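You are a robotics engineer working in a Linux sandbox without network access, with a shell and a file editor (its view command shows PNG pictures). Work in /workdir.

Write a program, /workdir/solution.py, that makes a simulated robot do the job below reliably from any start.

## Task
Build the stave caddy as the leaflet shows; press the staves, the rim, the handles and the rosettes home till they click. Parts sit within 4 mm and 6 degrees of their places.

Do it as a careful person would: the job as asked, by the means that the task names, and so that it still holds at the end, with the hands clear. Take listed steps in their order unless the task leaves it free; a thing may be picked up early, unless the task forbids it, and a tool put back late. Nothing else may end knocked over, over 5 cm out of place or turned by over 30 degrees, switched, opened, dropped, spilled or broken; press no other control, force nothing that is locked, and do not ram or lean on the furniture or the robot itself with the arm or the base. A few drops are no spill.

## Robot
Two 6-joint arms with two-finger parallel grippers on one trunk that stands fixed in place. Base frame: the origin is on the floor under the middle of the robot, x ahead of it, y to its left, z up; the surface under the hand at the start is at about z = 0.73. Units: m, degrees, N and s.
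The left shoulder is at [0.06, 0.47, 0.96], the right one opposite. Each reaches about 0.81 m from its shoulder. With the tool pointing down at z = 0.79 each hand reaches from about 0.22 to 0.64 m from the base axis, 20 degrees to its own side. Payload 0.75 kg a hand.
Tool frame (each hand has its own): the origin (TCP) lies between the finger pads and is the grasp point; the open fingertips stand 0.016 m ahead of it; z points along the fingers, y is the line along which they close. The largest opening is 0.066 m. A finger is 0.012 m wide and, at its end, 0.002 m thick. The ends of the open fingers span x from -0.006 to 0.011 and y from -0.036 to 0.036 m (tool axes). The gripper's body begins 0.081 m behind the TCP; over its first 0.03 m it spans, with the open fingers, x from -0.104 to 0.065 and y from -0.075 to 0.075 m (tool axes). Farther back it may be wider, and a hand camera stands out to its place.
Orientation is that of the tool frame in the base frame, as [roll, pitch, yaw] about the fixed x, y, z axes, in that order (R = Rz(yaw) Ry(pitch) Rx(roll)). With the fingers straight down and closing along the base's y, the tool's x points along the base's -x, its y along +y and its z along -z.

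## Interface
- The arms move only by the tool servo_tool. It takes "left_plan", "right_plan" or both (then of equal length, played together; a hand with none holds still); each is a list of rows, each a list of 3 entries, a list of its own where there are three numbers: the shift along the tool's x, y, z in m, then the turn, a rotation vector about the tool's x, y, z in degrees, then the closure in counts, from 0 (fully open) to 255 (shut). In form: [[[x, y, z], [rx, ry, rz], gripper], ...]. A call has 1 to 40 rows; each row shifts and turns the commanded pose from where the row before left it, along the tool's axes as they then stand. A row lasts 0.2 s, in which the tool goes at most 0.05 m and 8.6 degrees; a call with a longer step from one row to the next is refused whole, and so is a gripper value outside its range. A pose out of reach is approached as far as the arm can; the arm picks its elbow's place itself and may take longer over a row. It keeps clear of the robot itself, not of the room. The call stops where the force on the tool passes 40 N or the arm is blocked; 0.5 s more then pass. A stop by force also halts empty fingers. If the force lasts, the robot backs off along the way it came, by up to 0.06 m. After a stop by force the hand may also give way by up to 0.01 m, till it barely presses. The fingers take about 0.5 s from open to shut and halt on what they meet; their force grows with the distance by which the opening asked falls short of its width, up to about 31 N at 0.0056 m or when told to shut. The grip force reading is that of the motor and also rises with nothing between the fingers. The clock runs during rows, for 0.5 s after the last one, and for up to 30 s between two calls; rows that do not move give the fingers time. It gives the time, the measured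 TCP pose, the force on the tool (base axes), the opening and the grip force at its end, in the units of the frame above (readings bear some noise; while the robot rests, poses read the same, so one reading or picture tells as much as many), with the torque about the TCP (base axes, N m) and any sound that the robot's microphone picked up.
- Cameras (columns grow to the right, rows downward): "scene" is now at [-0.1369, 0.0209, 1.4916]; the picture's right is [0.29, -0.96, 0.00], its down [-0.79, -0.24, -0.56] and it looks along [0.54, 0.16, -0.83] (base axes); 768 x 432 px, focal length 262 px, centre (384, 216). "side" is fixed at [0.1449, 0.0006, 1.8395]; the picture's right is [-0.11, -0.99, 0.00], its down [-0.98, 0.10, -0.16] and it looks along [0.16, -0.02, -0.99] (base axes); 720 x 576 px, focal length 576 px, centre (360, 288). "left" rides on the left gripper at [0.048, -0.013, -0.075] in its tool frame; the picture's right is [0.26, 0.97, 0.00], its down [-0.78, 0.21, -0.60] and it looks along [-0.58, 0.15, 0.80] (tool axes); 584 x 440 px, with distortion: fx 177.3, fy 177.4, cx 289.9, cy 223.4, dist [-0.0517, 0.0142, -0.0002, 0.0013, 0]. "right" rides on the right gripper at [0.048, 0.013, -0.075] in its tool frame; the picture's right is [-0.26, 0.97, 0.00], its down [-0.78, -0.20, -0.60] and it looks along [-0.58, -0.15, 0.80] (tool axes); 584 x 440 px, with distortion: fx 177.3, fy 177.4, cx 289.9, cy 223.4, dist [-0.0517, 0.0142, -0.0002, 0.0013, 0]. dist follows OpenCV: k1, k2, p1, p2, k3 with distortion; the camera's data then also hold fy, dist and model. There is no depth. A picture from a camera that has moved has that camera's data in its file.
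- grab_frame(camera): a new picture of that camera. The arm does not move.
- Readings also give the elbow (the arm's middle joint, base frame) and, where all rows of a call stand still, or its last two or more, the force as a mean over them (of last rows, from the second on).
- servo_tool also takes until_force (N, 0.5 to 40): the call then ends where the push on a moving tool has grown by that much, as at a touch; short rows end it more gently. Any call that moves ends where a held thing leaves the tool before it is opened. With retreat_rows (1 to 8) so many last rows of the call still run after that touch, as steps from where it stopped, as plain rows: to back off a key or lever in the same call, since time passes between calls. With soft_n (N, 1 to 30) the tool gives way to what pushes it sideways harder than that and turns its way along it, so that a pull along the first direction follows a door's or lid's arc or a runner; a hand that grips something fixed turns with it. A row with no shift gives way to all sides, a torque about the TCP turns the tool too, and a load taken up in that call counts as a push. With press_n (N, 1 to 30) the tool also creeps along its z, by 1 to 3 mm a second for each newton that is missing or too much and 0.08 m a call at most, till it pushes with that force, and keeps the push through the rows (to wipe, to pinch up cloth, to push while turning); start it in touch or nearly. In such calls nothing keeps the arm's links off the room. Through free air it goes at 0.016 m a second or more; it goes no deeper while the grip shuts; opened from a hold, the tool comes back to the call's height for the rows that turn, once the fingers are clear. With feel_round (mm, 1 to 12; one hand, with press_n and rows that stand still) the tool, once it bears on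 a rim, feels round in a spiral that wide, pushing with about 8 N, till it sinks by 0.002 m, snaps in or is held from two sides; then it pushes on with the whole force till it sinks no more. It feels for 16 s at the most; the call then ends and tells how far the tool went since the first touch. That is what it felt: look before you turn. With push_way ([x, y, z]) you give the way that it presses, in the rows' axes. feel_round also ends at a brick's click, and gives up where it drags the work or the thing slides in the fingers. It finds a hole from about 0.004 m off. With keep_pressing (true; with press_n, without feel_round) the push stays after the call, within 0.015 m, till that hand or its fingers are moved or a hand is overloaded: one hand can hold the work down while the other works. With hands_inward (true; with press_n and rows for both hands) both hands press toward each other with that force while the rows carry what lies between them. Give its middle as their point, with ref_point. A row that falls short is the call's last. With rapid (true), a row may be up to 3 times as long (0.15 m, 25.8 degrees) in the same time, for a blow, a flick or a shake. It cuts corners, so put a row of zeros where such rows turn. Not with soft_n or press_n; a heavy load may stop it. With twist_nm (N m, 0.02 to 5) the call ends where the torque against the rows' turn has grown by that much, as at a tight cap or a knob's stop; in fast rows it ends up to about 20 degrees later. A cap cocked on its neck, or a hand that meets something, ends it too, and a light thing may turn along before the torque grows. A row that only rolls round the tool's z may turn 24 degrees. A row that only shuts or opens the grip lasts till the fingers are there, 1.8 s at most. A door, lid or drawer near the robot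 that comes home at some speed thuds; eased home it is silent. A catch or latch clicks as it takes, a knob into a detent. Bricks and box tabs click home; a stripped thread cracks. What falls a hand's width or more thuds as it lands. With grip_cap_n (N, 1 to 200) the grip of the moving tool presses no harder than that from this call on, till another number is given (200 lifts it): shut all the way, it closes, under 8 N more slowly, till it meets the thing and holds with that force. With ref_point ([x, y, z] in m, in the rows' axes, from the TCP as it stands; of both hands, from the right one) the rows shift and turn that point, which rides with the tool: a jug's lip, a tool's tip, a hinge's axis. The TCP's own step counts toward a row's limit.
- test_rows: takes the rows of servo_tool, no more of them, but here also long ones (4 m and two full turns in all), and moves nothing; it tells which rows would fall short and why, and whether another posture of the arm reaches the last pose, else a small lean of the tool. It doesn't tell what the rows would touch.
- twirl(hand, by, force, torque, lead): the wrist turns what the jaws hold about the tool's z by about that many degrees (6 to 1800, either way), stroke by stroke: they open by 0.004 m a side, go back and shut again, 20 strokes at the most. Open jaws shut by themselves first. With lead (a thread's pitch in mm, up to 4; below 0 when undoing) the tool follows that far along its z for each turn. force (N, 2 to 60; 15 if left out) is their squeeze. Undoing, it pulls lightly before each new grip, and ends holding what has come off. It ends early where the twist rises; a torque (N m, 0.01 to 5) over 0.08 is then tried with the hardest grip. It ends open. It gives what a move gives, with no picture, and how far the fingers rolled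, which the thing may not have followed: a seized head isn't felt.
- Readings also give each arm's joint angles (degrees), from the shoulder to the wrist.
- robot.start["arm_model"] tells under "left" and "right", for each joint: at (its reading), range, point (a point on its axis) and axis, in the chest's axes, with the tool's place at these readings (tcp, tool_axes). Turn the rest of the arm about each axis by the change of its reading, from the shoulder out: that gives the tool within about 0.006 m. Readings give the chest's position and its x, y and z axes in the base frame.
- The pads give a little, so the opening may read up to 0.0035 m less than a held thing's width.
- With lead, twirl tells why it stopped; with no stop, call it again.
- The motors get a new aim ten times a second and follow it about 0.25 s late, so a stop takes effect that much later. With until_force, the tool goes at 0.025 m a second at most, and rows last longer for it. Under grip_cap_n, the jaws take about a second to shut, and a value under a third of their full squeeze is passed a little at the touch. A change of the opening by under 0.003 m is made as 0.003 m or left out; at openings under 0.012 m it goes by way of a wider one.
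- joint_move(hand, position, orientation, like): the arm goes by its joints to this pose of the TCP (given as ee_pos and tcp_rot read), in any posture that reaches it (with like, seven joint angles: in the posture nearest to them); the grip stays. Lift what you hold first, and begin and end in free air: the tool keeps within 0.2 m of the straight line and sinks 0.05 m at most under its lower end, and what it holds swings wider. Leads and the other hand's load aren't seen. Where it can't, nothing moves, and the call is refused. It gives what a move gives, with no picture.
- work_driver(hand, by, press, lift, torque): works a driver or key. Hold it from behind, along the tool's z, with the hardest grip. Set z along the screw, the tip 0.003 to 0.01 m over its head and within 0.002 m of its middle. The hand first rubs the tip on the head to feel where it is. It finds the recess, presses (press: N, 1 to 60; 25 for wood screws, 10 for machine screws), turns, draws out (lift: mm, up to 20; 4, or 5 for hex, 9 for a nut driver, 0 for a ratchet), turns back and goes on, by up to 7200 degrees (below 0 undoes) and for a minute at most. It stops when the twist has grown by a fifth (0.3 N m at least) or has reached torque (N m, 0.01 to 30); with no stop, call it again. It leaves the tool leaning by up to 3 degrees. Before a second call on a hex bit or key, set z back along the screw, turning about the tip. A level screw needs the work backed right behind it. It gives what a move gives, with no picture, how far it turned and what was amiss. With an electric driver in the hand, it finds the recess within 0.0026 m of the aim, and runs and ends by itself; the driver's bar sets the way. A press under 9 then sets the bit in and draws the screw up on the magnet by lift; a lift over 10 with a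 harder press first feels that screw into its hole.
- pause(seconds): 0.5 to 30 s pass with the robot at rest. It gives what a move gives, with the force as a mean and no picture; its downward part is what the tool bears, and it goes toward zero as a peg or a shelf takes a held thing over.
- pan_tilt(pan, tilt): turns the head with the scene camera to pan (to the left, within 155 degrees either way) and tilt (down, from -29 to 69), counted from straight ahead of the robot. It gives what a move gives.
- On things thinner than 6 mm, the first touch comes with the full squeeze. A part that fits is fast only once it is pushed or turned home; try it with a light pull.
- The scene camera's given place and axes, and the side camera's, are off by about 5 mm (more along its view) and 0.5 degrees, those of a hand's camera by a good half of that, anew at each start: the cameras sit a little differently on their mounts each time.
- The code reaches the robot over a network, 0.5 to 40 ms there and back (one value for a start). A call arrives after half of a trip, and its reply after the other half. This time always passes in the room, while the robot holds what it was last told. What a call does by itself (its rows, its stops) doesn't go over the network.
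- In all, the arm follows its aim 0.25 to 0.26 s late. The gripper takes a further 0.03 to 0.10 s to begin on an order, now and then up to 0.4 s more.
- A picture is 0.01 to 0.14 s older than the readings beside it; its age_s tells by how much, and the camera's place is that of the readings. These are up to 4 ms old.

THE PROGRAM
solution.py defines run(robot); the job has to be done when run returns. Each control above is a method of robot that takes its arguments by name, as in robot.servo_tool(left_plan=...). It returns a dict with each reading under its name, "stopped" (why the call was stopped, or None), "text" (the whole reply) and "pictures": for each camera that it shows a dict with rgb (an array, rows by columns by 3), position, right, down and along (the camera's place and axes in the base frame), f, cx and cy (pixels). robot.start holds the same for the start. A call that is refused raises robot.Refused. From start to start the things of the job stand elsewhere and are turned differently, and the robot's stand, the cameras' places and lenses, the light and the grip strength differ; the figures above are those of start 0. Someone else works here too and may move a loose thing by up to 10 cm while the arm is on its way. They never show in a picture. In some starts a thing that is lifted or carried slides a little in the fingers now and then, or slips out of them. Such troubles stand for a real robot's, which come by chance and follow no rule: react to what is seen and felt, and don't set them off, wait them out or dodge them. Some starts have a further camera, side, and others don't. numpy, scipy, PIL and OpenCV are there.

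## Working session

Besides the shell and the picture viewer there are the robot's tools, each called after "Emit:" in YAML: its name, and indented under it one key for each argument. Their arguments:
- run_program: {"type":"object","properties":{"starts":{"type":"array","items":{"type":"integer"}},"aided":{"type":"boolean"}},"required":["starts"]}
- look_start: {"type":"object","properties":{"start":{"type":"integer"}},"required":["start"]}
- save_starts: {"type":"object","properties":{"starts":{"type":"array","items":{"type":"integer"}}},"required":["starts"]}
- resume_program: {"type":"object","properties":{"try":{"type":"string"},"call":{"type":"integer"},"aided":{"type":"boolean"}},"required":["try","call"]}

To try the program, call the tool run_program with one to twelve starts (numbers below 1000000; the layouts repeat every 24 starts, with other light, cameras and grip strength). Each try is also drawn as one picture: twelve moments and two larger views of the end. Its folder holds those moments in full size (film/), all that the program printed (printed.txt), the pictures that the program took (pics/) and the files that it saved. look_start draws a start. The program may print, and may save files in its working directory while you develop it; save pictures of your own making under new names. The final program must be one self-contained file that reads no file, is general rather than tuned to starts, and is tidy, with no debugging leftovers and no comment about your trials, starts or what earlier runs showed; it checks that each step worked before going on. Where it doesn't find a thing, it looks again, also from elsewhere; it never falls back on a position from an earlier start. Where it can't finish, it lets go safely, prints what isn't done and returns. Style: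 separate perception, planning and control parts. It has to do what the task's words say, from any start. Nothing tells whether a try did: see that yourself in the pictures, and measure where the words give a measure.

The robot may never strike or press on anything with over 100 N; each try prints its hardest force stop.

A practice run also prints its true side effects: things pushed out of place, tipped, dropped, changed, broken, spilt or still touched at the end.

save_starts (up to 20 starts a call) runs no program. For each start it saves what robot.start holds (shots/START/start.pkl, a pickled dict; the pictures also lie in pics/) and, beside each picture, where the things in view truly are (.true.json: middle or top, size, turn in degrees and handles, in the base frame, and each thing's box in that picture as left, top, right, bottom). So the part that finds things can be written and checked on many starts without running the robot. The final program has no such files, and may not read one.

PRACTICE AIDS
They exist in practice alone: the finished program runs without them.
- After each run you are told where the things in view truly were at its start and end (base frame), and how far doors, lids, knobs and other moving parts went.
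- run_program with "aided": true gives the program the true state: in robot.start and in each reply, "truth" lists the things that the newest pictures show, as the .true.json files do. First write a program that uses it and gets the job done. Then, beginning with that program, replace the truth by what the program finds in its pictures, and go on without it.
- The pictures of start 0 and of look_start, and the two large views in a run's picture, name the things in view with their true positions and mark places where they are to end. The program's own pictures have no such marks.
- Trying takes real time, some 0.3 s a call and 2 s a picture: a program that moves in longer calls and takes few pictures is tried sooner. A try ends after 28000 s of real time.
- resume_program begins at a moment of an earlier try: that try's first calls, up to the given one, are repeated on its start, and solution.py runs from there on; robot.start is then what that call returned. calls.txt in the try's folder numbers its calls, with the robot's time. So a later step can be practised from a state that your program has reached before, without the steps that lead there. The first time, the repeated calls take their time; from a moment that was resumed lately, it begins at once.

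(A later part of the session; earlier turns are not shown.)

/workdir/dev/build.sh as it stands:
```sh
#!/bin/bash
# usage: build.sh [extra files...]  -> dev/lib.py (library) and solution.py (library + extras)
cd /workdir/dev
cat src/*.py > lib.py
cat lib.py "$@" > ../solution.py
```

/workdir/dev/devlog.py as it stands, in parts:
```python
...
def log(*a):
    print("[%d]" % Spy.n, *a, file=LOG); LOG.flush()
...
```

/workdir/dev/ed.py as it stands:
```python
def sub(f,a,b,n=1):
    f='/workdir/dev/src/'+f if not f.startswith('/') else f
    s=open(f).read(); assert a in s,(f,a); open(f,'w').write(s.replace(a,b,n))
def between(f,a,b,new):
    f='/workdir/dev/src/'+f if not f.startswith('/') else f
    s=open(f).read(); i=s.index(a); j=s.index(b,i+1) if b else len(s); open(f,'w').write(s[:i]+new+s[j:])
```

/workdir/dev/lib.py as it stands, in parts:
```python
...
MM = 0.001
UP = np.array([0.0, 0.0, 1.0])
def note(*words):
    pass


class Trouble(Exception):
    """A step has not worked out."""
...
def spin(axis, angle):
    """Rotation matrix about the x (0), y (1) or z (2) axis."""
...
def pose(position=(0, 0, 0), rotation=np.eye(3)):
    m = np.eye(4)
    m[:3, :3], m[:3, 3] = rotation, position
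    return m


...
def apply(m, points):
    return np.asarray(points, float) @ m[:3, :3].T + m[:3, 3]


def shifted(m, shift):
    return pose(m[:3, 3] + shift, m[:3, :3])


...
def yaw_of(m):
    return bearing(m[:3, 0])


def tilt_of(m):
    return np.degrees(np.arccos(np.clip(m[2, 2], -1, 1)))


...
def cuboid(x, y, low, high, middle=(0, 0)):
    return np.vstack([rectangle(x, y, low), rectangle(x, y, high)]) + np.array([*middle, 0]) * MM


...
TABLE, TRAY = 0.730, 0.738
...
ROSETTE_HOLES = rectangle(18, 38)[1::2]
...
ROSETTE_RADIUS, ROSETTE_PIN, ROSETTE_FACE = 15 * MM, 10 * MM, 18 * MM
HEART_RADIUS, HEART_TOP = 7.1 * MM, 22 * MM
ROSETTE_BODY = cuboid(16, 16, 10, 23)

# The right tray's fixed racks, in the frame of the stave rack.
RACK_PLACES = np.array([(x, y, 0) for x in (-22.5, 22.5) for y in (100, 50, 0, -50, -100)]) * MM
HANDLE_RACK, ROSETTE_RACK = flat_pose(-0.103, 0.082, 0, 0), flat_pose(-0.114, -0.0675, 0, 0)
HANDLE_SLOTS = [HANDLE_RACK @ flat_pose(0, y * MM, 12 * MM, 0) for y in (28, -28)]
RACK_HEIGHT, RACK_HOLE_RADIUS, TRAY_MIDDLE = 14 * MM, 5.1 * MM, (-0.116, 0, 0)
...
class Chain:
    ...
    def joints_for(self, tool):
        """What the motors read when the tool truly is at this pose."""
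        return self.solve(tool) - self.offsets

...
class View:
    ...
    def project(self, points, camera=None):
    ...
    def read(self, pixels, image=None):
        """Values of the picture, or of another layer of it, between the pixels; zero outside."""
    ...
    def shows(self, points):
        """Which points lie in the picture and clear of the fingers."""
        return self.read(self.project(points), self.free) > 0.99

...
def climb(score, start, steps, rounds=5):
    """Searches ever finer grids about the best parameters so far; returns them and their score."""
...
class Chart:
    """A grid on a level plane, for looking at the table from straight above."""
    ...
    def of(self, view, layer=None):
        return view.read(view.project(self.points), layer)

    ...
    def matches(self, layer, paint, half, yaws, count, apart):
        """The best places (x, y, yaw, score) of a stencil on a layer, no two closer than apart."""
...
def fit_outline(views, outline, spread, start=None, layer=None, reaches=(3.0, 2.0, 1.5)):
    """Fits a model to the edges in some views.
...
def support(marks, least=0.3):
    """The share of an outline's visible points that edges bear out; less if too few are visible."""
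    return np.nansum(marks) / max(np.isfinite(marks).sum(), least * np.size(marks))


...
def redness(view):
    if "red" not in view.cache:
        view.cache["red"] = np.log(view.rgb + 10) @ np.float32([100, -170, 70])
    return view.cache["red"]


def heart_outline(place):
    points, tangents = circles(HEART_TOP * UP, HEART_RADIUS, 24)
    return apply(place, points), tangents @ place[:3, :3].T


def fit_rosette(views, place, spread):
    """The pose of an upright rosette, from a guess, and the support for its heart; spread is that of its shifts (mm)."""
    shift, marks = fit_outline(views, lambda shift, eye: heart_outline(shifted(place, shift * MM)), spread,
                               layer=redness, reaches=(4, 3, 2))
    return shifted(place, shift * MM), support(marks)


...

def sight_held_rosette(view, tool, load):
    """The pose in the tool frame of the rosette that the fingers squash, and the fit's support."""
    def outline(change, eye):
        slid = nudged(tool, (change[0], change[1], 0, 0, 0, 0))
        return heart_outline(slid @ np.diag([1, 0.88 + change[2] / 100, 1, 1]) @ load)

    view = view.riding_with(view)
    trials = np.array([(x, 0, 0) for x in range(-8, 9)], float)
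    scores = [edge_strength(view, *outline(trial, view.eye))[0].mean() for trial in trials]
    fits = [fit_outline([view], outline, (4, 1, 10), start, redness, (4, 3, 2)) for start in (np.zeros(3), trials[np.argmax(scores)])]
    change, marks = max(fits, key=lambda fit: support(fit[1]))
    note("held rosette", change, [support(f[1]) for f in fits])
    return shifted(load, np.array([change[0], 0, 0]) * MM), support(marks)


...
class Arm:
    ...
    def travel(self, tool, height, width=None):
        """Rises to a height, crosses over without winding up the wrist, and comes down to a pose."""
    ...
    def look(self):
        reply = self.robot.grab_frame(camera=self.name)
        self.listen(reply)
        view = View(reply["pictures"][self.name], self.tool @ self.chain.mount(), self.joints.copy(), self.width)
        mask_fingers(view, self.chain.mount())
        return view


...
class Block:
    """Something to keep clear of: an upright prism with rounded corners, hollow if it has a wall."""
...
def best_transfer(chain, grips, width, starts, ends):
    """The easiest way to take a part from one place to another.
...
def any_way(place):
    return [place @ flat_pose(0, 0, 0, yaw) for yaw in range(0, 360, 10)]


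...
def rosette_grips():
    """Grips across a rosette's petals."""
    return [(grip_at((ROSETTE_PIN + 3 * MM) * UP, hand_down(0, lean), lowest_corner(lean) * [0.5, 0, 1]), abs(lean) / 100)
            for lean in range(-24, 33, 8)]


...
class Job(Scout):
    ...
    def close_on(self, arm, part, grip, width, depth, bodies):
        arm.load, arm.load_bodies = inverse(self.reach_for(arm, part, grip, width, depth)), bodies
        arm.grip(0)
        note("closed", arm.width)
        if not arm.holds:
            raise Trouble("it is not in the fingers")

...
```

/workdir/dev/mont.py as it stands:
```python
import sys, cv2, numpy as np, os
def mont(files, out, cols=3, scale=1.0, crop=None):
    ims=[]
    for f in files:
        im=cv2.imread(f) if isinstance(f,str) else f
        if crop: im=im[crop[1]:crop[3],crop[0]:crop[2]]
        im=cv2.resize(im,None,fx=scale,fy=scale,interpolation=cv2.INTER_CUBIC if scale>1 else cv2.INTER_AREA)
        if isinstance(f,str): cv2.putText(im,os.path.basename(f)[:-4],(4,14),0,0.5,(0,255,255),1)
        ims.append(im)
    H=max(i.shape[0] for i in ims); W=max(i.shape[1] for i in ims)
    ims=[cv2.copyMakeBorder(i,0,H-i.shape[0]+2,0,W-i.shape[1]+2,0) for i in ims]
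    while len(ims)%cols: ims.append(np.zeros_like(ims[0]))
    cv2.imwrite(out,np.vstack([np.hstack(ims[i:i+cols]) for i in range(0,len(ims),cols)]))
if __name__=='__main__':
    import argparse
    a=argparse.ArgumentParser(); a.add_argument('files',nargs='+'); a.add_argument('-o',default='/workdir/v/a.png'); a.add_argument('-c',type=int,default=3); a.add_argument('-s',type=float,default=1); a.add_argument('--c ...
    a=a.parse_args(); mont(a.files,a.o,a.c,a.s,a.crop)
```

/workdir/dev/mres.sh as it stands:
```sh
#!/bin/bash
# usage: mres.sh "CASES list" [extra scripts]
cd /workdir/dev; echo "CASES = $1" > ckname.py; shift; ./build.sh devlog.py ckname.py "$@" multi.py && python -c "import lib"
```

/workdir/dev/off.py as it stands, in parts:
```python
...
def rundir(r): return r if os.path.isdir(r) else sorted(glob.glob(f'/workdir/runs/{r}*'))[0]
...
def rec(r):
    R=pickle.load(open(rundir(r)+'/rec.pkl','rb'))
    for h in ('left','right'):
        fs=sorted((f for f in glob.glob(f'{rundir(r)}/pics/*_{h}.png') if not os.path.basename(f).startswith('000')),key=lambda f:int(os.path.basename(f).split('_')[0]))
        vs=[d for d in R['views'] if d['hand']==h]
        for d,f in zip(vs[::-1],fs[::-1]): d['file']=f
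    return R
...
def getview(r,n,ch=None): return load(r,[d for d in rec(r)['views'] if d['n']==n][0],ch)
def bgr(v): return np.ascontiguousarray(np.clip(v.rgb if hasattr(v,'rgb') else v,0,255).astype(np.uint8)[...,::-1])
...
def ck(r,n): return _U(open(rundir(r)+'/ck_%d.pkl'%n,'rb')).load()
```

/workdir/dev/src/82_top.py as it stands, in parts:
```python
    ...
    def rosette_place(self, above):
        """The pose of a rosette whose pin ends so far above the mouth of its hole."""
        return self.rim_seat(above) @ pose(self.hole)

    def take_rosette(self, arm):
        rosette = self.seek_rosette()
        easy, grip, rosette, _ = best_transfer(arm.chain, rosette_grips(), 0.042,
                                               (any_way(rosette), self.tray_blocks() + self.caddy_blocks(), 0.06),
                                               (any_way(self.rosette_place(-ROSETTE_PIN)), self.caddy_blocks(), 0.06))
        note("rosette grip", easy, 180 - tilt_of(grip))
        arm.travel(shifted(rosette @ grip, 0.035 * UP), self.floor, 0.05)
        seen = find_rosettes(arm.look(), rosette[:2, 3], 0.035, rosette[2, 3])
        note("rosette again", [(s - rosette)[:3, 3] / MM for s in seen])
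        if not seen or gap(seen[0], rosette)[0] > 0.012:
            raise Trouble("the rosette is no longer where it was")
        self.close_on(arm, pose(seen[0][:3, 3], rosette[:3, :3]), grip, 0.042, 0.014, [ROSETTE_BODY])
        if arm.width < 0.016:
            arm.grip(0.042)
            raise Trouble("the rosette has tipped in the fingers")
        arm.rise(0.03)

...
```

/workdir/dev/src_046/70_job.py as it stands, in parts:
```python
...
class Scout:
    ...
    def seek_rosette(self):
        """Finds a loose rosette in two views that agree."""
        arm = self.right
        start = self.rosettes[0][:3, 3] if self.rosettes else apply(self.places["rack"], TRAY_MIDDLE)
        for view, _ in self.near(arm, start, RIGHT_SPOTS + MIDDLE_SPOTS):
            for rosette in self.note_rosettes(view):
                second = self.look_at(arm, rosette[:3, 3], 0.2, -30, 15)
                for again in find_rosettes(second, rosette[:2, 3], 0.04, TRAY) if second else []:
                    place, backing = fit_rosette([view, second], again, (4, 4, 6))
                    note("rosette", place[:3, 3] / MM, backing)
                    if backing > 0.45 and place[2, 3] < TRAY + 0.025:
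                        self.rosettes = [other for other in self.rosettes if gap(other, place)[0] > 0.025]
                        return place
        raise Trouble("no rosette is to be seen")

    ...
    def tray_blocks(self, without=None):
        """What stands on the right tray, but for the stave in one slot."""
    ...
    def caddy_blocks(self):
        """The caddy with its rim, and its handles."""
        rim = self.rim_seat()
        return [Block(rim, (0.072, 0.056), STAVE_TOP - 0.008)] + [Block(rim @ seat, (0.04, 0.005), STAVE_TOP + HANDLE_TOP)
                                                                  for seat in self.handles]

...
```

View /workdir/v/a.png

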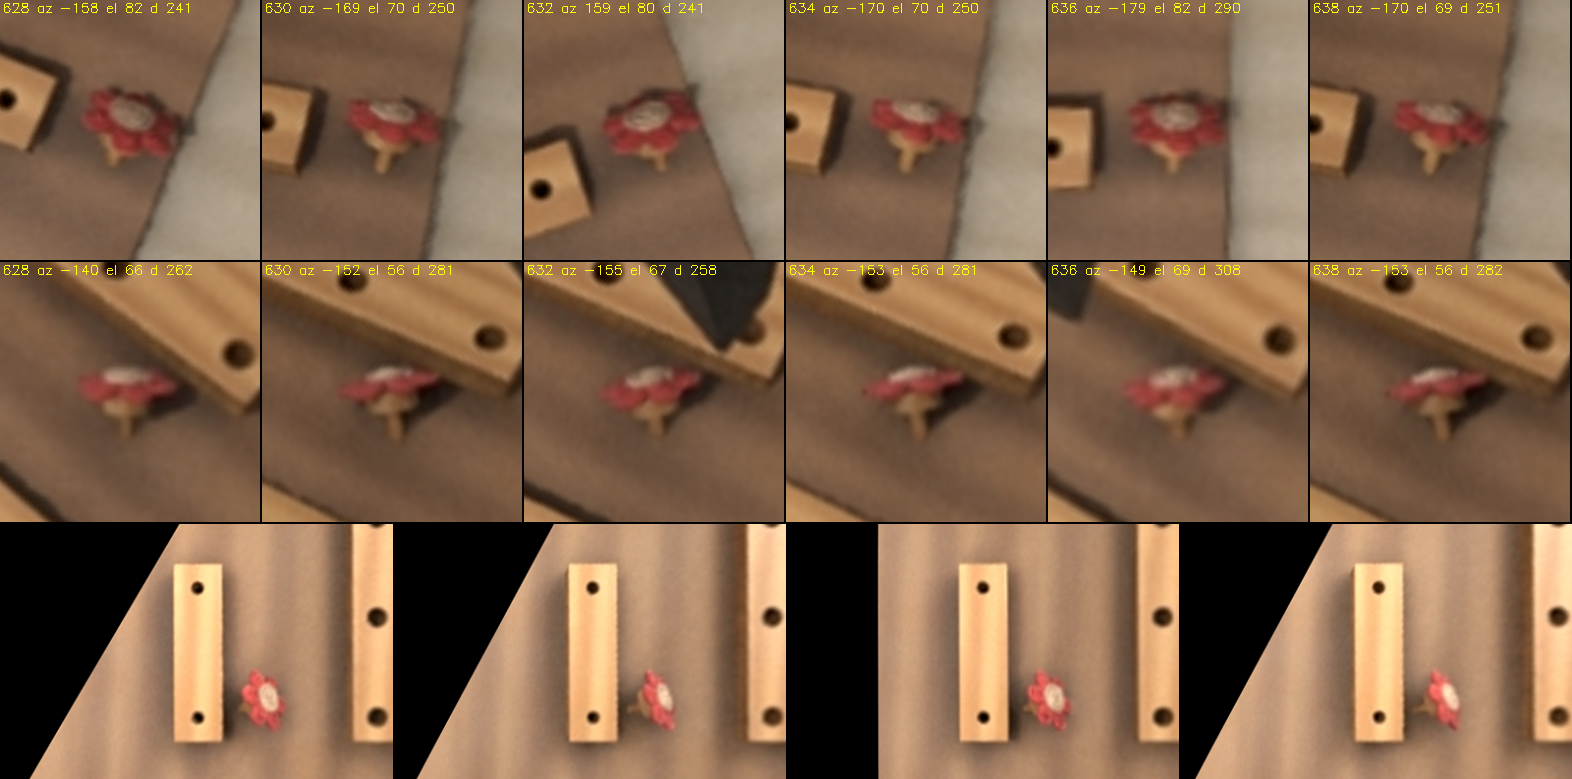

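```bash
cd /workdir/dev && cat > ro5.py <<'EOF'
from off import *
import sys
# the rosette's petals, heart and collar as flattened balls: height of the middle, radius, half thickness
ROSETTE_SOLIDS = np.array([(16.0, 14.5, 4.0), (19.0, 7.0, 3.2), (12.5, 7.0, 3.0)]) * MM
def tipped(x, y, way, tilt):
    turn = spin(2, way) @ spin(1, tilt)
    return pose(np.array([x * MM, y * MM, TRAY + 2 * MM * np.sin(np.radians(tilt))]) - ROSETTE_FACE * turn[:, 2] * [1, 1, 0], turn)
def render(view, points, places):
    eyes = ((view.eye - places[:, :3, 3])[:, None] @ places[:, :3, :3]).astype(np.float32)
    rays = ((points - view.eye) @ places[:, :3, :3]).astype(np.float32)
    depths, covers = [], []
    for z, radius, half in ROSETTE_SOLIDS:
        scale = np.float32([radius, radius, half])
        e, r = (eyes - np.float32([0, 0, z])) / scale, rays / scale
        rr = (r * r).sum(-1)
        nearest = -(e * r).sum(-1) / rr
        beside = ((e + nearest[..., None] * r) ** 2).sum(-1)
        depths.append(np.where(beside < 1, nearest - np.sqrt(np.abs(1 - beside) / rr), np.inf))
    depths = np.array(depths)
    return (depths == depths.min(0)) & np.isfinite(depths)
def match(view, middle, places):
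    points = Chart(middle, 0.03, TRAY + 0.012, 1.25 * MM).points.reshape(-1, 3)
    points = points[view.shows(points)]
    pixels = view.project(points)
    red = np.clip((view.read(pixels, redness(view)) - 20) / 40, 0, 1)
    rgb = view.read(pixels) + 10
    pale = np.clip((rgb[:, 2] / rgb[:, 0] - 0.55) / 0.15, 0, 1) * (1 - red)
    petals, heart, _ = render(view, points, places)
    return (petals @ (2 * red - 1) + heart @ (2 * pale - 1)) / (red.sum() + heart.sum(1) + 30)
def fit(views, middle):
    def score(trials):
        places = np.array([tipped(*t) for t in trials])
        return np.mean([match(v, middle, places) for v in views], 0)
    x, y = np.array(middle[:2]) / MM
    trials = np.array(list(itertools.product(x + np.arange(-6, 7, 3), y + np.arange(-6, 7, 3), range(0, 360, 30), [47])))
    return climb(score, trials[score(trials).argmax()], (1.5, 1.5, 12, 6), 6)
if __name__=='__main__':
  for r,c,ns in (('043_start3',(0.398,-0.361),(628,630,632,634,636,638,640,642)),('043_start3',(0.452,-0.305),(628,630,632,634,636,638,640,642)),('043_start16',(0.468,-0.36),(773,775,777,779,781,783))):
    vs=[getview(r,n) for n in ns]; ims=[]
    for sel in [[v] for v in vs]+[vs[:2],vs[1:3],vs]:
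        t=time.time(); b,s=fit(sel,c); print(r,[v.n for v in sel],b,'%.2f %.1fs'%(s,time.time()-t))
    v=vs[0]; pts=Chart(c,0.03,TRAY+0.012,0.25*MM).points
    out=[]
    for v in vs[:6]:
        im=cv2.remap(bgr(v),v.project(pts).astype(np.float32),None,cv2.INTER_CUBIC)
        m=render(v,pts.reshape(-1,3),tipped(*b)[None])[:,0].reshape(3,*pts.shape[:2])
        for k,col in enumerate(((0,255,0),(255,0,0),(0,255,255))):
            cv2.drawContours(im,cv2.findContours(m[k].astype(np.uint8),cv2.RETR_LIST,cv2.CHAIN_APPROX_NONE)[0],-1,col,1)
        out.append(im)
    allr=globals().setdefault('allr',[]); allr+=out
    print(np.percentile(vs[0].read(vs[0].project(pts),redness(vs[0])),(10,50,85,90,95,99)))
  mont(allr,'/workdir/v/a.png',6,1.0)
EOF
python ro5.py
```

```text
043_start3 [628] [ 401.   -360.17   -6.64   54.88] 0.45 0.5s
043_start3 [630] [ 401.72 -360.69   -1.66   56.32] 0.50 0.4s
043_start3 [632] [ 401.25 -360.89   -7.     54.63] 0.46 0.4s
043_start3 [634] [ 401.83 -360.69   -3.75   55.14] 0.48 0.4s
043_start3 [636] [ 400.63 -360.59   -2.52   58.7 ] 0.44 0.4s
043_start3 [638] [ 401.74 -360.39   -2.88   58.21] 0.48 0.4s
043_start3 [640] [ 401.9  -361.36   -4.28   50.86] 0.47 0.4s
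043_start3 [642] [ 401.68 -360.89   -0.5    57.76] 0.50 0.4s
043_start3 [628, 630] [ 401.47 -360.32   -4.54   54.13] 0.46 0.8s
043_start3 [630, 632] [ 401.22 -360.85   -3.     53.88] 0.47 0.8s
043_start3 [628, 630, 632, 634, 636, 638, 640, 642] [ 401.22 -360.64   -1.76   54.5 ] 0.45 3.4s
[-0.2   8.71 12.33 24.51 55.85 80.13]
043_start3 [628] [ 453.5  -302.56   36.98   54.93] 0.51 0.4s
043_start3 [630] [ 455.51 -303.28   33.6    60.57] 0.46 0.4s
043_start3 [632] [ 453.41 -303.09   36.12   55.27] 0.52 0.4s
043_start3 [634] [ 455.51 -303.28   33.6    60.14] 0.43 0.4s
043_start3 [636] [ 453.35 -303.02   37.88   55.7 ] 0.49 0.4s
043_start3 [638] [ 455.13 -303.35   37.72   61.19] 0.43 0.4s
043_start3 [640] [ 453.65 -303.5    42.     55.7 ] 0.49 0.4s
043_start3 [642] [ 455.29 -303.5    36.64   62.2 ] 0.43 0.4s
043_start3 [628, 630] [ 454.55 -303.2    37.72   55.14] 0.47 0.8s
043_start3 [630, 632] [ 454.14 -303.05   36.23   54.13] 0.47 0.8s
043_start3 [628, 630, 632, 634, 636, 638, 640, 642] [ 454.33 -303.39   35.7    53.87] 0.45 3.1s
[ 2.28  8.78 11.31 16.75 43.8  68.42]
043_start16 [773] [ 472.02 -364.5    20.52   51.95] 0.53 0.4s
043_start16 [775] [ 472.5  -363.92   20.88   55.94] 0.58 0.4s
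043_start16 [777] [ 472.03 -364.5    25.42   53.39] 0.53 0.4s
043_start16 [779] [ 472.35 -363.76   19.23   53.64] 0.59 0.4s
043_start16 [781] [ 471.86 -365.01   22.28   58.08] 0.52 0.4s
043_start16 [783] [ 472.5  -365.08   19.76   55.7 ] 0.56 0.4s
043_start16 [773, 775] [ 472.5  -364.65   21.25   53.62] 0.54 0.8s
043_start16 [775, 777] [ 472.35 -364.35   18.     53.43] 0.54 0.8s
043_start16 [773, 775, 777, 779, 781, 783] [ 472.03 -364.5    23.02   54.63] 0.54 2.5s
[-2.45  8.22 13.56 30.6  58.99 77.63]
```

View /workdir/v/a.png

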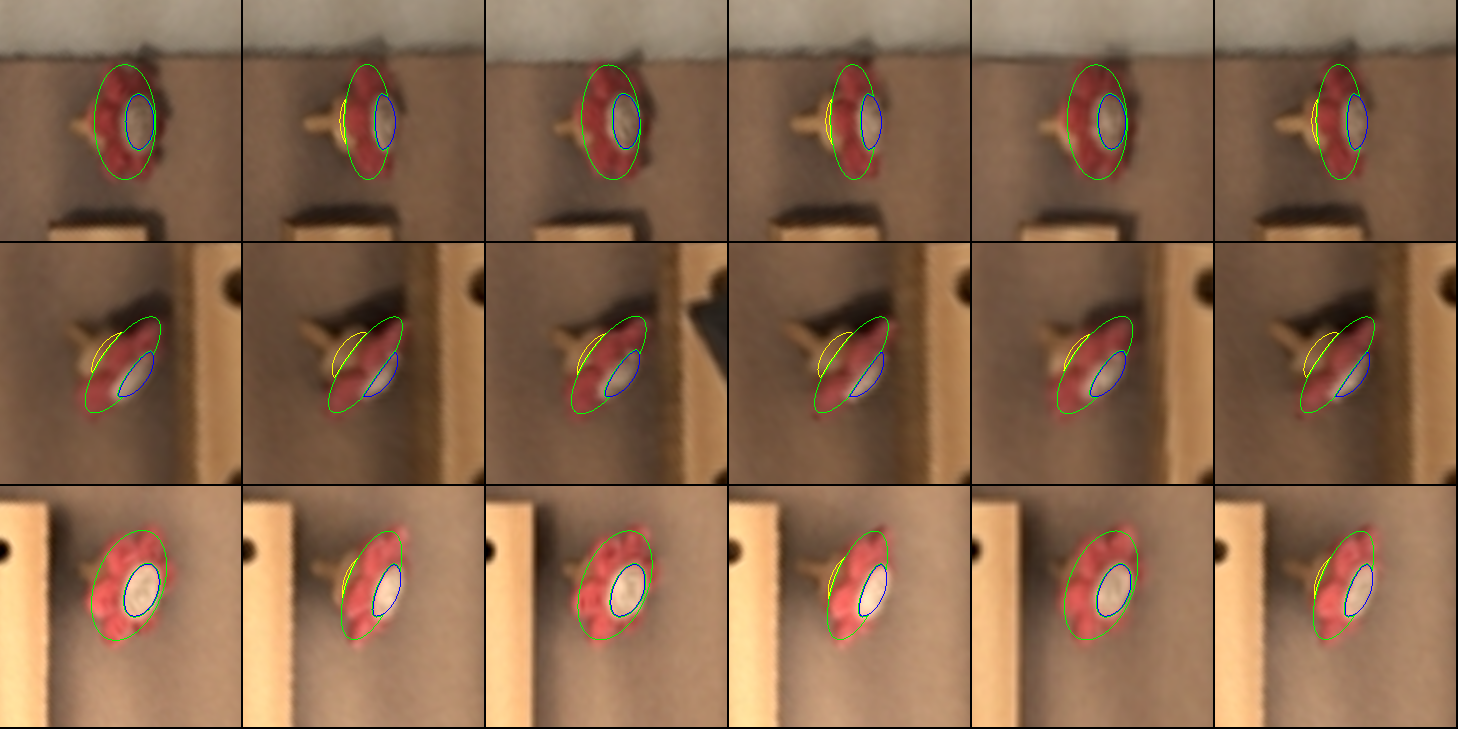

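```bash
cd /workdir/dev && cat > /tmp/e.py <<'EOF'
from ed import *
sub('05_kit.py','''ROSETTE_BODY = cuboid(16, 16, 10, 23)
''','''ROSETTE_BODY = cuboid(16, 16, 10, 23)
# Its petals, heart and collar as flattened balls: middle height, radius and half thickness.
ROSETTE_BALLS = np.array([(16, 14.5, 4), (19, 7, 3.2), (12.5, 7, 3)]) * MM
# How far it leans when it has tipped over onto its pin and its petals.
ROSETTE_TIPPED = 52
''')
between('47_handle.py','def fit_rosette','def sight_held_rosette','''def rosette_likeness(view, middle, places):
    """How well rosettes at these poses explain the red and the cream about a point (1 at best)."""
    points = Chart(middle, 0.03, middle[2], 1.25 * MM).points
    points = points[view.shows(points)]
    if not len(points):
        return np.zeros(len(places))
    pixels = view.project(points)
    red = np.clip((view.read(pixels, redness(view)) - 20) / 40, 0, 1)
    colours = view.read(pixels) + 10
    cream = np.clip((colours[:, 2] / colours[:, 0] - 0.55) / 0.15, 0, 1) * (1 - red)
    eyes, rays = (view.eye - places[:, None, :3, 3]) @ places[:, :3, :3], (points - view.eye) @ places[:, :3, :3]
    depths = []
    for height, radius, half in ROSETTE_BALLS:
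        eye, ray = (eyes - height * UP) / (radius, radius, half), rays / (radius, radius, half)
        nearest = -(eye * ray).sum(-1) / (ray * ray).sum(-1)
        inside = (1 - ((eye + nearest[..., None] * ray) ** 2).sum(-1)) / (ray * ray).sum(-1)
        depths.append(np.where(inside > 0, nearest - np.sqrt(np.abs(inside)), np.inf))
    petals, heart, _ = (depths == np.min(depths, 0)) & np.isfinite(depths)
    return (petals @ (2 * red - 1) + heart @ (2 * cream - 1)) / (red.sum() + heart.sum(1) + 30)


def fit_rosette(views, place, rise=0.1):
    """The pose of a rosette that stands or has tipped over, from a guess, and its likeness.

    rise is how far (mm) it may be from the guessed height.
    """
    middle = apply(place, ROSETTE_FACE * UP)

    def likeness(places):
        return np.mean([rosette_likeness(view, middle, np.array(places)) for view in views], 0)

    def lying(x, y, way, tilt=ROSETTE_TIPPED):
        turn = spin(2, way) @ spin(1, tilt)
        return pose((*middle[:2] + np.array([x, y]) * MM - ROSETTE_FACE * turn[:2, 2], place[2, 3]), turn)

    shift, marks = fit_outline(views, lambda shift, eye: heart_outline(shifted(lying(0, 0, 0, 0), shift * MM)), (3, 3, rise),
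                               layer=redness, reaches=(4, 3, 2))
    standing = shifted(lying(0, 0, 0, 0), shift * MM)
    trials = list(itertools.product(range(-8, 9, 4), range(-8, 9, 4), range(0, 360, 45)))
    start = trials[likeness([lying(*trial) for trial in trials]).argmax()]
    best, score = climb(lambda trials: likeness([lying(*trial) for trial in trials]), start, (1.5, 1.5, 12), 3)
    return max((standing, likeness([standing])[0] + 0.1 * support(marks)), (lying(*best), score), key=lambda fit: fit[1])


def find_rosettes(view, middle, half, z):
    """Poses at which the view seems to show rosettes whose pins end at height z."""
    chart = Chart(middle, half, z + ROSETTE_FACE, 1.5 * MM)
    layer = view.shows(chart.points) * np.clip(chart.of(view, redness(view)), 0, 70)

    def paint(x, y):
        r = np.hypot(x, y) / ROSETTE_RADIUS
        petals, around = (r > 0.3) & (r < 0.9), (r > 1.2) & (r < 1.6)
        return petals / petals.sum() - around / around.sum()

    guesses = [pose((x, y, z)) for x, y, _, score in chart.matches(layer, paint, 0.025, [0], 4, 0.025) if score > 14]
    fits = [fit_rosette([view], guess) for guess in guesses]
    note("rosettes", [(*(f[0][:2, 3] / MM), tilt_of(f[0]), f[1]) for f in fits])
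    return [place for place, likeness in fits if likeness > 0.25]


''')
EOF
PYTHONPATH=. python /tmp/e.py && ./build.sh && cat > ro6.py <<'EOF'
from off import *
import lib,re
lib.note=lambda *a: print('    ',' '.join('(%.0f %.0f t%.0f %.2f)'%f for f in a[1]),end='')
for r in ['043_start3','043_start16']+sorted(glob.glob('/workdir/runs/046_*'))+['043_start20','045_start21']:
    try: log=open(rundir(r)+'/log.txt').read()
    except Exception: continue
    cks=sorted(int(os.path.basename(f)[3:-4]) for f in glob.glob(rundir(r)+'/ck_*.pkl'))
    if not cks: continue
    j=ck(r,cks[0]); m=[int(x) for x in re.findall(r'\[(\d+)\] checkpoint handle',log)]
    vs=[d['n'] for d in rec(r)['views'] if d['hand']=='right']
    ns=[n for n in vs if 44<n<52][-2:]+([n for n in vs if n>m[1]][:3] if len(m)>1 else [])
    print(r[-12:])
    for n in ns:
        t=time.time(); print(n,end=''); find_rosettes(getview(r,n),apply(j.places['rack'],TRAY_MIDDLE),0.26,TRAY); print(' %.1fs'%(time.time()-t))
EOF
python ro6.py
```

```text
043_start3
49     (443 -308 t0 0.66) (394 -369 t52 0.54) (607 -42 t52 -0.26) 1.3s
51     (462 -310 t52 0.60) (608 -43 t52 -0.56) 0.9s
628     (387 -359 t52 0.44) (443 -311 t52 0.49) (607 -43 t52 -0.70) 1.5s
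630     (388 -360 t52 0.47) (609 -40 t52 -0.29) (444 -311 t52 0.43) 1.5s
632     (387 -360 t52 0.45) (443 -311 t52 0.51) 1.0s
043_start16
49     (479 -303 t0 0.65) (460 -369 t52 0.55) (676 -140 t52 -0.30) 1.6s
51     (689 -157 t52 0.13) 0.4s
744     (478 -303 t0 0.71) (459 -371 t52 0.54) (657 -128 t52 -0.05) 1.5s
746     (478 -304 t0 0.64) (459 -369 t52 0.55) 1.1s
748     (478 -303 t0 0.64) (460 -371 t52 0.59) 1.1s
/046_start25
49     (326 -241 t0 0.56) (379 -356 t52 0.40) 0.7s
51     (324 -224 t52 0.53) (591 18 t52 -0.62) 0.9s
/046_start26
49     (395 -350 t0 0.71) (420 -249 t0 0.69) 1.0s
51     (421 -249 t0 0.71) (596 -106 t52 -0.34) 1.1s
606     (395 -351 t0 0.72) (421 -251 t0 0.71) (293 -48 t52 0.22) (338 -56 t52 0.16) 1.9s
608     (395 -352 t0 0.65) (421 -251 t0 0.57) 1.0s
610     (395 -352 t0 0.59) (425 -228 t52 0.56) 0.8s
/046_start28
49     (464 -235 t52 0.66) (531 -336 t52 0.59) (691 -89 t52 -0.27) 1.0s
51     (724 -91 t52 -0.65) (700 24 t52 -0.37) 0.8s
605     (453 -251 t0 0.72) (512 -337 t0 0.58) 0.9s
607     (453 -251 t0 0.68) (512 -337 t0 0.56) 0.9s
609     (453 -251 t0 0.62) (512 -336 t0 0.57) 0.9s
/046_start30
49     (495 -373 t52 0.46) (648 -192 t52 -0.21) 0.8s
51      0.0s
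573     (443 -423 t0 0.47) (478 -375 t0 0.51) (656 -213 t52 0.06) 1.3s
575     (443 -423 t0 0.46) (478 -375 t0 0.40) (642 -213 t52 -0.11) 1.4s
577     (443 -424 t0 0.46) (468 -385 t52 0.16) 0.9s
/046_start31
49     (483 -416 t0 0.70) 0.5s
51     (658 -128 t52 -0.11) 0.5s
/046_start34
49     (566 -362 t0 0.62) (655 -86 t52 -0.80) 0.9s
51     (650 -103 t52 -0.09) 0.5s
602     (398 -339 t0 0.80) (560 -349 t52 0.33) 1.0s
604     (398 -339 t0 0.76) (556 -363 t52 0.38) 1.0s
606     (397 -339 t0 0.74) (560 -353 t52 0.25) 0.8s
/046_start36
49     (458 -364 t0 0.46) (464 -476 t0 0.38) (658 -311 t52 -0.28) 1.2s
51      0.0s
640     (463 -475 t0 0.43) (457 -364 t0 0.48) (663 -309 t52 -0.28) 1.4s
642     (457 -364 t0 0.39) (463 -475 t0 0.37) 0.9s
644     (463 -475 t0 0.38) (456 -365 t0 0.38) (643 -331 t52 -0.14) 1.5s
/046_start38
49     (457 -429 t52 0.65) (599 -149 t52 -0.37) 0.9s
51      0.0s
622     (374 -417 t0 0.66) (444 -443 t0 0.62) (602 -148 t52 -0.52) 1.4s
624     (374 -417 t0 0.63) (443 -442 t0 0.46) (603 -160 t52 -0.16) 1.5s
626     (374 -417 t0 0.64) (443 -442 t0 0.38) 1.0s
/046_start41
49     (314 -426 t0 0.70) (434 -529 t52 0.28) (545 -363 t52 -0.13) 1.3s
51     (435 -529 t52 0.39) (541 -368 t52 -0.14) 1.0s
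/046_start46
49     (473 -332 t0 0.77) 0.5s
51      0.0s
045_start21
```

```bash
cd /workdir/dev && cat > /tmp/e.py <<'EOF'
from ed import *
sub('47_handle.py','''    red = np.clip((view.read(pixels, redness(view)) - 20) / 40, 0, 1)
    colours = view.read(pixels) + 10
    cream = np.clip((colours[:, 2] / colours[:, 0] - 0.55) / 0.15, 0, 1) * (1 - red)
''','''    red, blue = view.read(pixels, redness(view)), view.read(pixels)[:, 2] + 10
    plain, full = np.percentile(red, (40, 97))
    red = np.clip(2 * (red - plain) / max(full - plain, 30) - 0.4, 0, 1)
    cream = np.clip(2 * (blue / np.median(blue) - 0.9), 0, 1) * (1 - red)
''')
sub('47_handle.py','''    return max((standing,''','''    note("r", (standing[0,3]/MM, standing[1,3]/MM, likeness([standing])[0], support(marks), score))
    return max((standing,''')
EOF
PYTHONPATH=. python /tmp/e.py && ./build.sh && sed -i "s/^lib.note=.*/lib.note=lambda *a: a[0]=='r' and max(a[1][2],a[1][4])>0.15 and print('  (%.0f %.0f up %.2f h %.2f tip %.2f)'%a[1],end='')/; s/ns=\[n for n in vs if 44<n<52\]\[-2:\]+/ns=[]+/; s/if n>m\[1\]\]\[:3\]/if n>m[1]][:4]/" ro6.py && python ro6.py
```

```text
043_start3
628  (401 -360 up -0.32 h 0.53 tip 0.39)  (454 -302 up -0.33 h 0.46 tip 0.59)  (609 -49 up -0.18 h 0.62 tip 0.23) 1.6s
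630  (402 -361 up -0.42 h 0.42 tip 0.53)  (454 -302 up -0.49 h 0.25 tip 0.58) 1.5s
632  (402 -360 up -0.24 h 0.53 tip 0.44)  (453 -301 up -0.40 h 0.35 tip 0.61) 1.0s
634  (402 -361 up -0.37 h 0.39 tip 0.55)  (445 -311 up -0.85 h 0.34 tip 0.58) 1.5s
043_start16
744  (478 -303 up 0.72 h 0.92 tip 0.44)  (471 -362 up 0.13 h 0.46 tip 0.67) 1.3s
746  (478 -304 up 0.63 h 0.96 tip 0.60)  (473 -362 up -0.10 h 0.43 tip 0.67) 1.0s
748  (478 -303 up 0.61 h 0.88 tip 0.57)  (469 -362 up -0.33 h 0.33 tip 0.67) 1.0s
755  (394 -95 up 0.01 h 0.66 tip 0.17)  (435 -54 up -0.15 h 0.59 tip 0.16)  (444 -82 up -0.16 h 0.44 tip 0.18) 1.5s
/046_start25
/046_start26
606  (395 -351 up 0.68 h 0.88 tip 0.58)  (421 -251 up 0.69 h 0.88 tip 0.46)  (290 -42 up -0.02 h 0.20 tip 0.27)  (344 -51 up 0.00 h 0.29 tip 0.19) 1.8s
608  (395 -352 up 0.59 h 0.88 tip 0.59)  (421 -251 up 0.55 h 1.00 tip 0.56) 0.9s
610  (395 -352 up 0.53 h 0.79 tip 0.56)  (421 -251 up 0.40 h 0.85 tip 0.57) 0.7s
618  (404 -70 up 0.11 h 0.51 tip 0.17)  (419 -249 up 0.45 h 0.96 tip 0.55)  (432 -15 up -0.08 h 0.70 tip 0.16) 1.6s
/046_start28
605  (453 -251 up 0.68 h 0.96 tip 0.45)  (512 -337 up 0.60 h 1.00 tip 0.61) 0.9s
607  (453 -251 up 0.62 h 0.96 tip 0.59)  (512 -337 up 0.55 h 1.00 tip 0.63) 0.9s
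609  (453 -251 up 0.30 h 0.88 tip 0.21)  (512 -336 up 0.49 h 0.92 tip 0.50) 0.9s
615  (422 -67 up 0.03 h 0.48 tip 0.19)  (511 -334 up 0.34 h 0.94 tip 0.35)  (465 -53 up -0.18 h 0.55 tip 0.24) 1.7s
/046_start30
573  (443 -423 up 0.65 h 0.92 tip 0.52)  (478 -375 up 0.70 h 1.00 tip 0.45) 1.4s
575  (443 -423 up 0.60 h 0.92 tip 0.50)  (478 -375 up 0.59 h 0.96 tip 0.63) 1.6s
577  (443 -424 up 0.58 h 0.83 tip 0.45)  (485 -388 up -1.03 h 0.42 tip 0.16) 0.9s
583  (474 -370 up 0.24 h 0.71 tip 0.35) 1.5s
/046_start31
/046_start34
602  (398 -339 up 0.70 h 0.96 tip 0.44)  (565 -363 up 0.17 h 0.93 tip 0.26) 1.0s
604  (398 -339 up 0.67 h 0.96 tip 0.57)  (565 -363 up 0.23 h 0.69 tip 0.35) 1.0s
606  (397 -339 up 0.64 h 0.88 tip 0.54)  (564 -363 up -0.06 h 0.63 tip 0.31) 1.0s
614  (562 -359 up 0.05 h 0.56 tip 0.24) 0.4s
/046_start36
640  (463 -475 up 0.63 h 0.88 tip 0.60)  (457 -364 up 0.71 h 0.83 tip 0.45) 1.5s
642  (457 -364 up 0.63 h 0.83 tip 0.60)  (463 -475 up 0.57 h 0.96 tip 0.55) 1.0s
644  (463 -475 up 0.54 h 0.88 tip 0.47)  (456 -365 up 0.60 h 0.92 tip 0.55) 1.5s
650 0.1s
/046_start38
622  (374 -417 up 0.62 h 0.92 tip 0.38)  (444 -443 up 0.67 h 0.92 tip 0.56)  (604 -155 up -0.13 h 0.68 tip 0.21) 1.5s
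624  (374 -417 up 0.65 h 0.96 tip 0.58)  (443 -442 up 0.55 h 0.91 tip 0.52) 1.6s
626  (374 -417 up 0.65 h 0.83 tip 0.57)  (443 -442 up 0.44 h 0.77 tip 0.35) 0.9s
635 0.0s
/046_start41
/046_start46
045_start21
```

```bash
cd /workdir/dev && cat > /tmp/e.py <<'EOF'
from ed import *
sub('47_handle.py','''    note("r", (standing[0,3]/MM, standing[1,3]/MM, likeness([standing])[0], support(marks), score))
    return max((standing, likeness([standing])[0] + 0.1 * support(marks)), (lying(*best), score), key=lambda fit: fit[1])
''','''    return max((standing, (likeness([standing])[0] + support(marks)) / 2), (lying(*best), score), key=lambda fit: fit[1])
''')
sub('47_handle.py','if likeness > 0.25]','if likeness > 0.36]')
sub('47_handle.py','''    note("rosettes", [(*(f[0][:2, 3] / MM), tilt_of(f[0]), f[1]) for f in fits])
''','')
sub('70_job.py','''                    place, backing = fit_rosette([view, second], again, (4, 4, 6))
                    note("rosette", place[:3, 3] / MM, backing)
                    if backing > 0.45 and place[2, 3] < TRAY + 0.025:
''','''                    place, likeness = fit_rosette([view, second], again, 6)
                    note("rosette", place[:3, 3] / MM, tilt_of(place), yaw_of(place), likeness)
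                    if likeness > 0.36 and place[2, 3] < TRAY + 0.025:
''')
between('82_top.py','    def take_rosette','        if arm.width < 0.016','''    def take_rosette(self, arm):
        rosette = self.seek_rosette()
        ways = [way for way in any_way(rosette) if abs(way[2, 1]) < 0.1]
        blocks = self.tray_blocks() + self.caddy_blocks() + [Block(pose(), (1, 1), TRAY)]
        easy, grip, rosette, _ = best_transfer(arm.chain, rosette_grips(), 0.042, (ways, blocks, 0.06),
                                               (any_way(self.rosette_place(-ROSETTE_PIN)), self.caddy_blocks(), 0.06))
        note("rosette grip", easy, 180 - tilt_of(grip), 180 - tilt_of(rosette @ grip))
        arm.travel(shifted(rosette @ grip, 0.035 * UP), self.floor, 0.05)
        face = apply(rosette, ROSETTE_FACE * UP)
        shifts = [apply(seen, ROSETTE_FACE * UP) - face for seen in find_rosettes(arm.look(), face, 0.035, rosette[2, 3])]
        note("rosette again", [s / MM for s in shifts])
        if not shifts or np.linalg.norm(shifts[0]) > 0.012:
            raise Trouble("the rosette is no longer where it was")
        self.close_on(arm, shifted(rosette, shifts[0]), grip, 0.042, 0.014, [ROSETTE_BODY])
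''')
EOF
PYTHONPATH=. python /tmp/e.py && grep -n "def fit_rosette" -A24 src/47_handle.py && ./mres.sh "[('043_start3',626,'job.fit_on_rosettes()'),('043_start16',771,'job.hole=ROSETTE_HOLES[1];job.persist(job.right,job.take_rosette,job.put_rosette,job.rosette_sits)')]" && cat > ro7.py <<'EOF'
from off import *
for r,n,ns,cs in (('043_start3',626,(628,630),((0.398,-0.361),(0.452,-0.305))),('043_start16',771,(773,775),((0.468,-0.36),))):
    j=ck(r,n); ch=j.right.chain; vs=[getview(r,k) for k in ns]; j.rosettes=[]
    for c in cs:
        ro,l=fit_rosette(vs,find_rosettes(vs[0],c,0.03,TRAY)[0],6)
        for way in (None,90,180,270):
            if way is not None: ro=pose(ro[:3,3],spin(2,way)@spin(1,52))
            ways=[w for w in any_way(ro) if abs(w[2,1])<0.1]; j.hole=ROSETTE_HOLES[0]
            blocks=j.tray_blocks()+j.caddy_blocks()+[Block(pose(),(1,1),TRAY)]
            e,g,p,_=best_transfer(ch,rosette_grips(),0.042,(ways,blocks,0.06),(any_way(j.rosette_place(-ROSETTE_PIN)),j.caddy_blocks(),0.06))
            print(r,ro[:3,3]/MM,round(yaw_of(ro)),'%.2f ease %.2f rel %.0f abs %.0f'%(l,e,180-tilt_of(g),180-tilt_of(p@g)),ch.joints_for(p@g))
EOF
python ro7.py
```

```text
72:def fit_rosette(views, place, rise=0.1):
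73-    """The pose of a rosette that stands or has tipped over, from a guess, and its likeness.
74-
75-    rise is how far (mm) it may be from the guessed height.
76-    """
77-    middle = apply(place, ROSETTE_FACE * UP)
78-
79-    def likeness(places):
80-        return np.mean([rosette_likeness(view, middle, np.array(places)) for view in views], 0)
81-
82-    def lying(x, y, way, tilt=ROSETTE_TIPPED):
83-        turn = spin(2, way) @ spin(1, tilt)
84-        return pose((*middle[:2] + np.array([x, y]) * MM - ROSETTE_FACE * turn[:2, 2], place[2, 3]), turn)
85-
86-    shift, marks = fit_outline(views, lambda shift, eye: heart_outline(shifted(lying(0, 0, 0, 0), shift * MM)), (3, 3, rise),
87-                               layer=redness, reaches=(4, 3, 2))
88-    standing = shifted(lying(0, 0, 0, 0), shift * MM)
89-    trials = list(itertools.product(range(-8, 9, 4), range(-8, 9, 4), range(0, 360, 45)))
90-    start = trials[likeness([lying(*trial) for trial in trials]).argmax()]
91-    best, score = climb(lambda trials: likeness([lying(*trial) for trial in trials]), start, (1.5, 1.5, 12), 3)
92-    return max((standing, (likeness([standing])[0] + support(marks)) / 2), (lying(*best), score), key=lambda fit: fit[1])
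93-
94-
95-def find_rosettes(view, middle, half, z):
96-    """Poses at which the view seems to show rosettes whose pins end at height z."""
043_start3 [ 387.27 -358.77  738.  ] -6 0.46 ease 0.33 rel 8 abs 44 [10.61 51.77 79.55 12.71 93.16 10.29]
043_start3 [ 387.27 -358.77  738.  ] 90 0.46 ease 0.54 rel 0 abs 52 [ 41.42  46.93  96.54 -35.72  81.28 150.91]
043_start3 [ 387.27 -358.77  738.  ] 180 0.46 ease 0.01 rel 32 abs 20 [ 24.54  18.26 139.42 -63.76  11.04 -94.27]
043_start3 [ 387.27 -358.77  738.  ] -90 0.46 ease 0.51 rel 0 abs 52 [ -12.26   37.61  122.07   65.67   60.48 -158.99]
043_start3 [ 443.6  -311.68  738.  ] 39 0.57 ease -0.54 rel 32 abs 20 [ 24.98  45.8   80.38  -3.82  75.13 -13.82]
043_start3 [ 443.6  -311.68  738.  ] 90 0.57 ease 0.06 rel 24 abs 28 [ 35.11  43.08  89.18 -23.56  68.68 -43.23]
043_start3 [ 443.6  -311.68  738.  ] 180 0.57 ease 0.45 rel 32 abs 20 [  27.79   25.19  123.84  -34.82   17.86 -120.87]
043_start3 [ 443.6  -311.68  738.  ] -90 0.57 ease 0.17 rel 0 abs 52 [  -3.61   41.53  110.51   68.43   60.36 -149.15]
043_start16 [ 459.63 -369.58  738.  ] 21 0.65 ease 0.53 rel 32 abs 20 [16.   45.88 80.7  -4.52 73.96 -3.41]
043_start16 [ 459.63 -369.58  738.  ] 90 0.65 ease -1.15 rel 8 abs 60 [ 37.25  57.83  77.49 -46.57  90.98 146.83]
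043_start16 [ 459.63 -369.58  738.  ] 180 0.65 ease -1.29 rel 32 abs 20 [  18.5    24.53  125.79  -31.86   12.73 -133.03]
043_start16 [ 459.63 -369.58  738.  ] -90 0.65 ease -0.64 rel 0 abs 52 [ -10.64   43.87  104.87   57.1    64.04 -143.79]
```

Emit:
resume_program:
  try: "043_start3"
  call: 626
  aided: true

```text
start 3: the program ran to its end; ended at 1445 s after 166 calls; force stops 0; side effects: none; picture: runs/049_start3/film.png
truly, at the start (base frame, m): drilled caddy base middle [0.406, 0.079, 0.739], turned 166.0 degrees; lining pad middle [0.273, -0.351, 0.745], turned -129.0 degrees; plaited band middle [0.449, 0.247, 0.747], turned -78.0 degrees; plaited band middle [0.291, 0.429, 0.747], turned -84.0 degrees; plaited band middle [0.524, 0.453, 0.747], turned -90.0 degrees; plaited band middle [0.307, 0.27, 0.747], turned -84.0 degrees; wooden stave middle [0.482, -0.12, 0.786], turned -91.0 degrees; wooden stave middle [0.48, -0.17, 0.786], turned -91.0 degrees; wooden stave middle [0.479, -0.22, 0.786], turned -91.0 degrees; wooden stave middle [0.478, -0.27, 0.786], turned -91.0 degrees; wooden stave middle [0.477, -0.32, 0.786], turned -91.0 degrees; wooden stave middle [0.527, -0.121, 0.786], turned -91.0 degrees; wooden stave middle [0.525, -0.171, 0.786], turned -91.0 degrees; wooden stave middle [0.524, -0.221, 0.786], turned -91.0 degrees; wooden stave middle [0.523, -0.271, 0.786], turned -91.0 degrees; wooden stave middle [0.522, -0.321, 0.786], turned -91.0 degrees
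truly, at the end (base frame, m): drilled caddy base middle [0.309, 0.009, 0.739], turned 163.0 degrees; lining pad middle [0.307, 0.008, 0.755], turned 163.0 degrees; plaited band middle [0.309, 0.009, 0.757], turned -16.0 degrees; plaited band middle [0.31, 0.009, 0.775], turned -17.0 degrees; plaited band middle [0.308, 0.008, 0.793], turned -16.0 degrees; plaited band middle [0.308, 0.01, 0.811], turned -17.0 degrees; wooden stave middle [0.354, 0.035, 0.784], turned -77.0 degrees; wooden stave middle [0.32, 0.045, 0.784], turned -73.0 degrees; wooden stave middle [0.285, 0.055, 0.784], turned -69.0 degrees; wooden stave middle [0.366, 0.01, 0.784], turned -18.0 degrees; wooden stave middle [0.262, 0.041, 0.784], turned -41.0 degrees; wooden stave middle [0.355, -0.024, 0.784], turned -75.0 degrees; wooden stave middle [0.252, 0.007, 0.784], turned -64.0 degrees; wooden stave middle [0.332, -0.038, 0.784], turned -62.0 degrees; wooden stave middle [0.298, -0.028, 0.784], turned -46.0 degrees; wooden stave middle [0.263, -0.017, 0.784], turned -43.0 degrees
e 2033, in persist
    raise Trouble("it does not come to sit right")
<run_path>.Trouble: it does not come to sit right
```

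```bash
cat /workdir/runs/049*/log.txt | cut -c1-200 | head -70
```

```text
[771] case 0.37002815398736605 /workdir/runs/043_start3/ck_626.pkl job.fit_on_rosettes()
[630] rosette [ 387.52 -359.86  738.  ] 52.0 -3.0 0.504
[630] rosette grip 0.359 16.0 36.0
[632] rosette again []
[632] TROUBLE the rosette is no longer where it was
[637] caddy [-0.33  0.23 85.  ] 0.052 [0.86] None
[637] rosette on [] False
[641] rosette [ 442.98 -311.45  738.  ] 52.0 39.0 0.583
[641] rosette grip -0.451 32.0 20.0
[643] rosette again [[-0.38 -0.75  0.  ]]
[645] reached [ 1.53  0.08 -1.71]
[646] closed 0.024
[649] caddy [ 0.4   0.03 84.99] -0.003 [0.8] None
[651] caddy [-0.38  0.42 84.86] 0.734 [0.77] None
[651] held rosette [ 1.65 -0.3  21.45] [0.55 0.55]
[655] land [-0.42 -0.03  4.4 ] [-0.21  0.59 -1.46]
[659]    >> heard: snap
[659] press 4 [ 6.  -1.  -2.6 -4.6  4.9] [ 16.5  -0.4  -2.1 -10.5  15.5] 1
[660] try -0.4 0 [-0.42 -0.03  4.4 ] [-0.21  0.59 -1.46] [ -0.98  -2.39 -10.45] [ 0.   1.6 -0.1]
[664] caddy [-0.2  -2.64 84.91] -0.911 [0.73] None
[664] rosette on [[0.1  0.45 0.01]] True
[664] checkpoint rosette
[668] rosette [ 387.38 -359.03  738.  ] 52.0 -6.0 0.524
[668] rosette grip 0.352 16.0 36.0
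[670] rosette again []
[670] TROUBLE the rosette is no longer where it was
[675] caddy [-0.06 -0.04 84.97] -0.035 [0.77] None
[675] rosette on [] False
[681] rosette [ 387.38 -359.03  738.  ] 52.0 -6.0 0.54
[681] rosette grip 0.352 16.0 36.0
[683] rosette again []
[683] TROUBLE the rosette is no longer where it was
[688] caddy [ 0.12  0.05 85.09] 0.105 [0.77] None
[688] rosette on [] False
[694] rosette [ 387.85 -358.29  738.  ] 52.0 -9.0 0.528
[694] rosette grip 0.378 16.0 36.0
[696] rosette again []
[696] TROUBLE the rosette is no longer where it was
[701] caddy [-0.31  0.19 85.04] -0.021 [0.79] None
[701] rosette on [] False
[707] rosette [ 387.51 -359.05  738.  ] 52.0 -6.0 0.523
[707] rosette grip 0.357 16.0 36.0
[709] rosette again []
[709] TROUBLE the rosette is no longer where it was
[714] caddy [ 0.14 -0.06 85.27] -0.044 [0.78] None
[714] rosette on [] False
[720] rosette [ 387.38 -359.03  738.  ] 52.0 -6.0 0.541
[720] rosette grip 0.352 16.0 36.0
[722] rosette again []
[722] TROUBLE the rosette is no longer where it was
[727] caddy [-0.06 -0.34 85.13] -0.023 [0.8] None
[727] rosette on [] False
[733] rosette [ 387.14 -359.42  738.  ] 52.0 -6.0 0.554
[733] rosette grip 0.38 16.0 36.0
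[735] rosette again []
[735] TROUBLE the rosette is no longer where it was
[740] caddy [ 0.09  0.21 85.07] -0.004 [0.78] None
[740] rosette on [] False
[746] rosette [ 387.41 -358.34  738.  ] 52.0 -9.0 0.528
[746] rosette grip 0.378 16.0 36.0
[748] rosette again []
[748] TROUBLE the rosette is no longer where it was
[753] caddy [ 0.02 -0.17 85.13] -0.02 [0.8] None
[753] rosette on [] False
[759] rosette [ 387.38 -359.03  738.  ] 52.0 -6.0 0.542
[759] rosette grip 0.352 16.0 36.0
[761] rosette again []
[761] TROUBLE the rosette is no longer where it was
[766] caddy [ 0.06  0.08 85.29] 0.047 [0.78] None
[766] rosette on [] False
```

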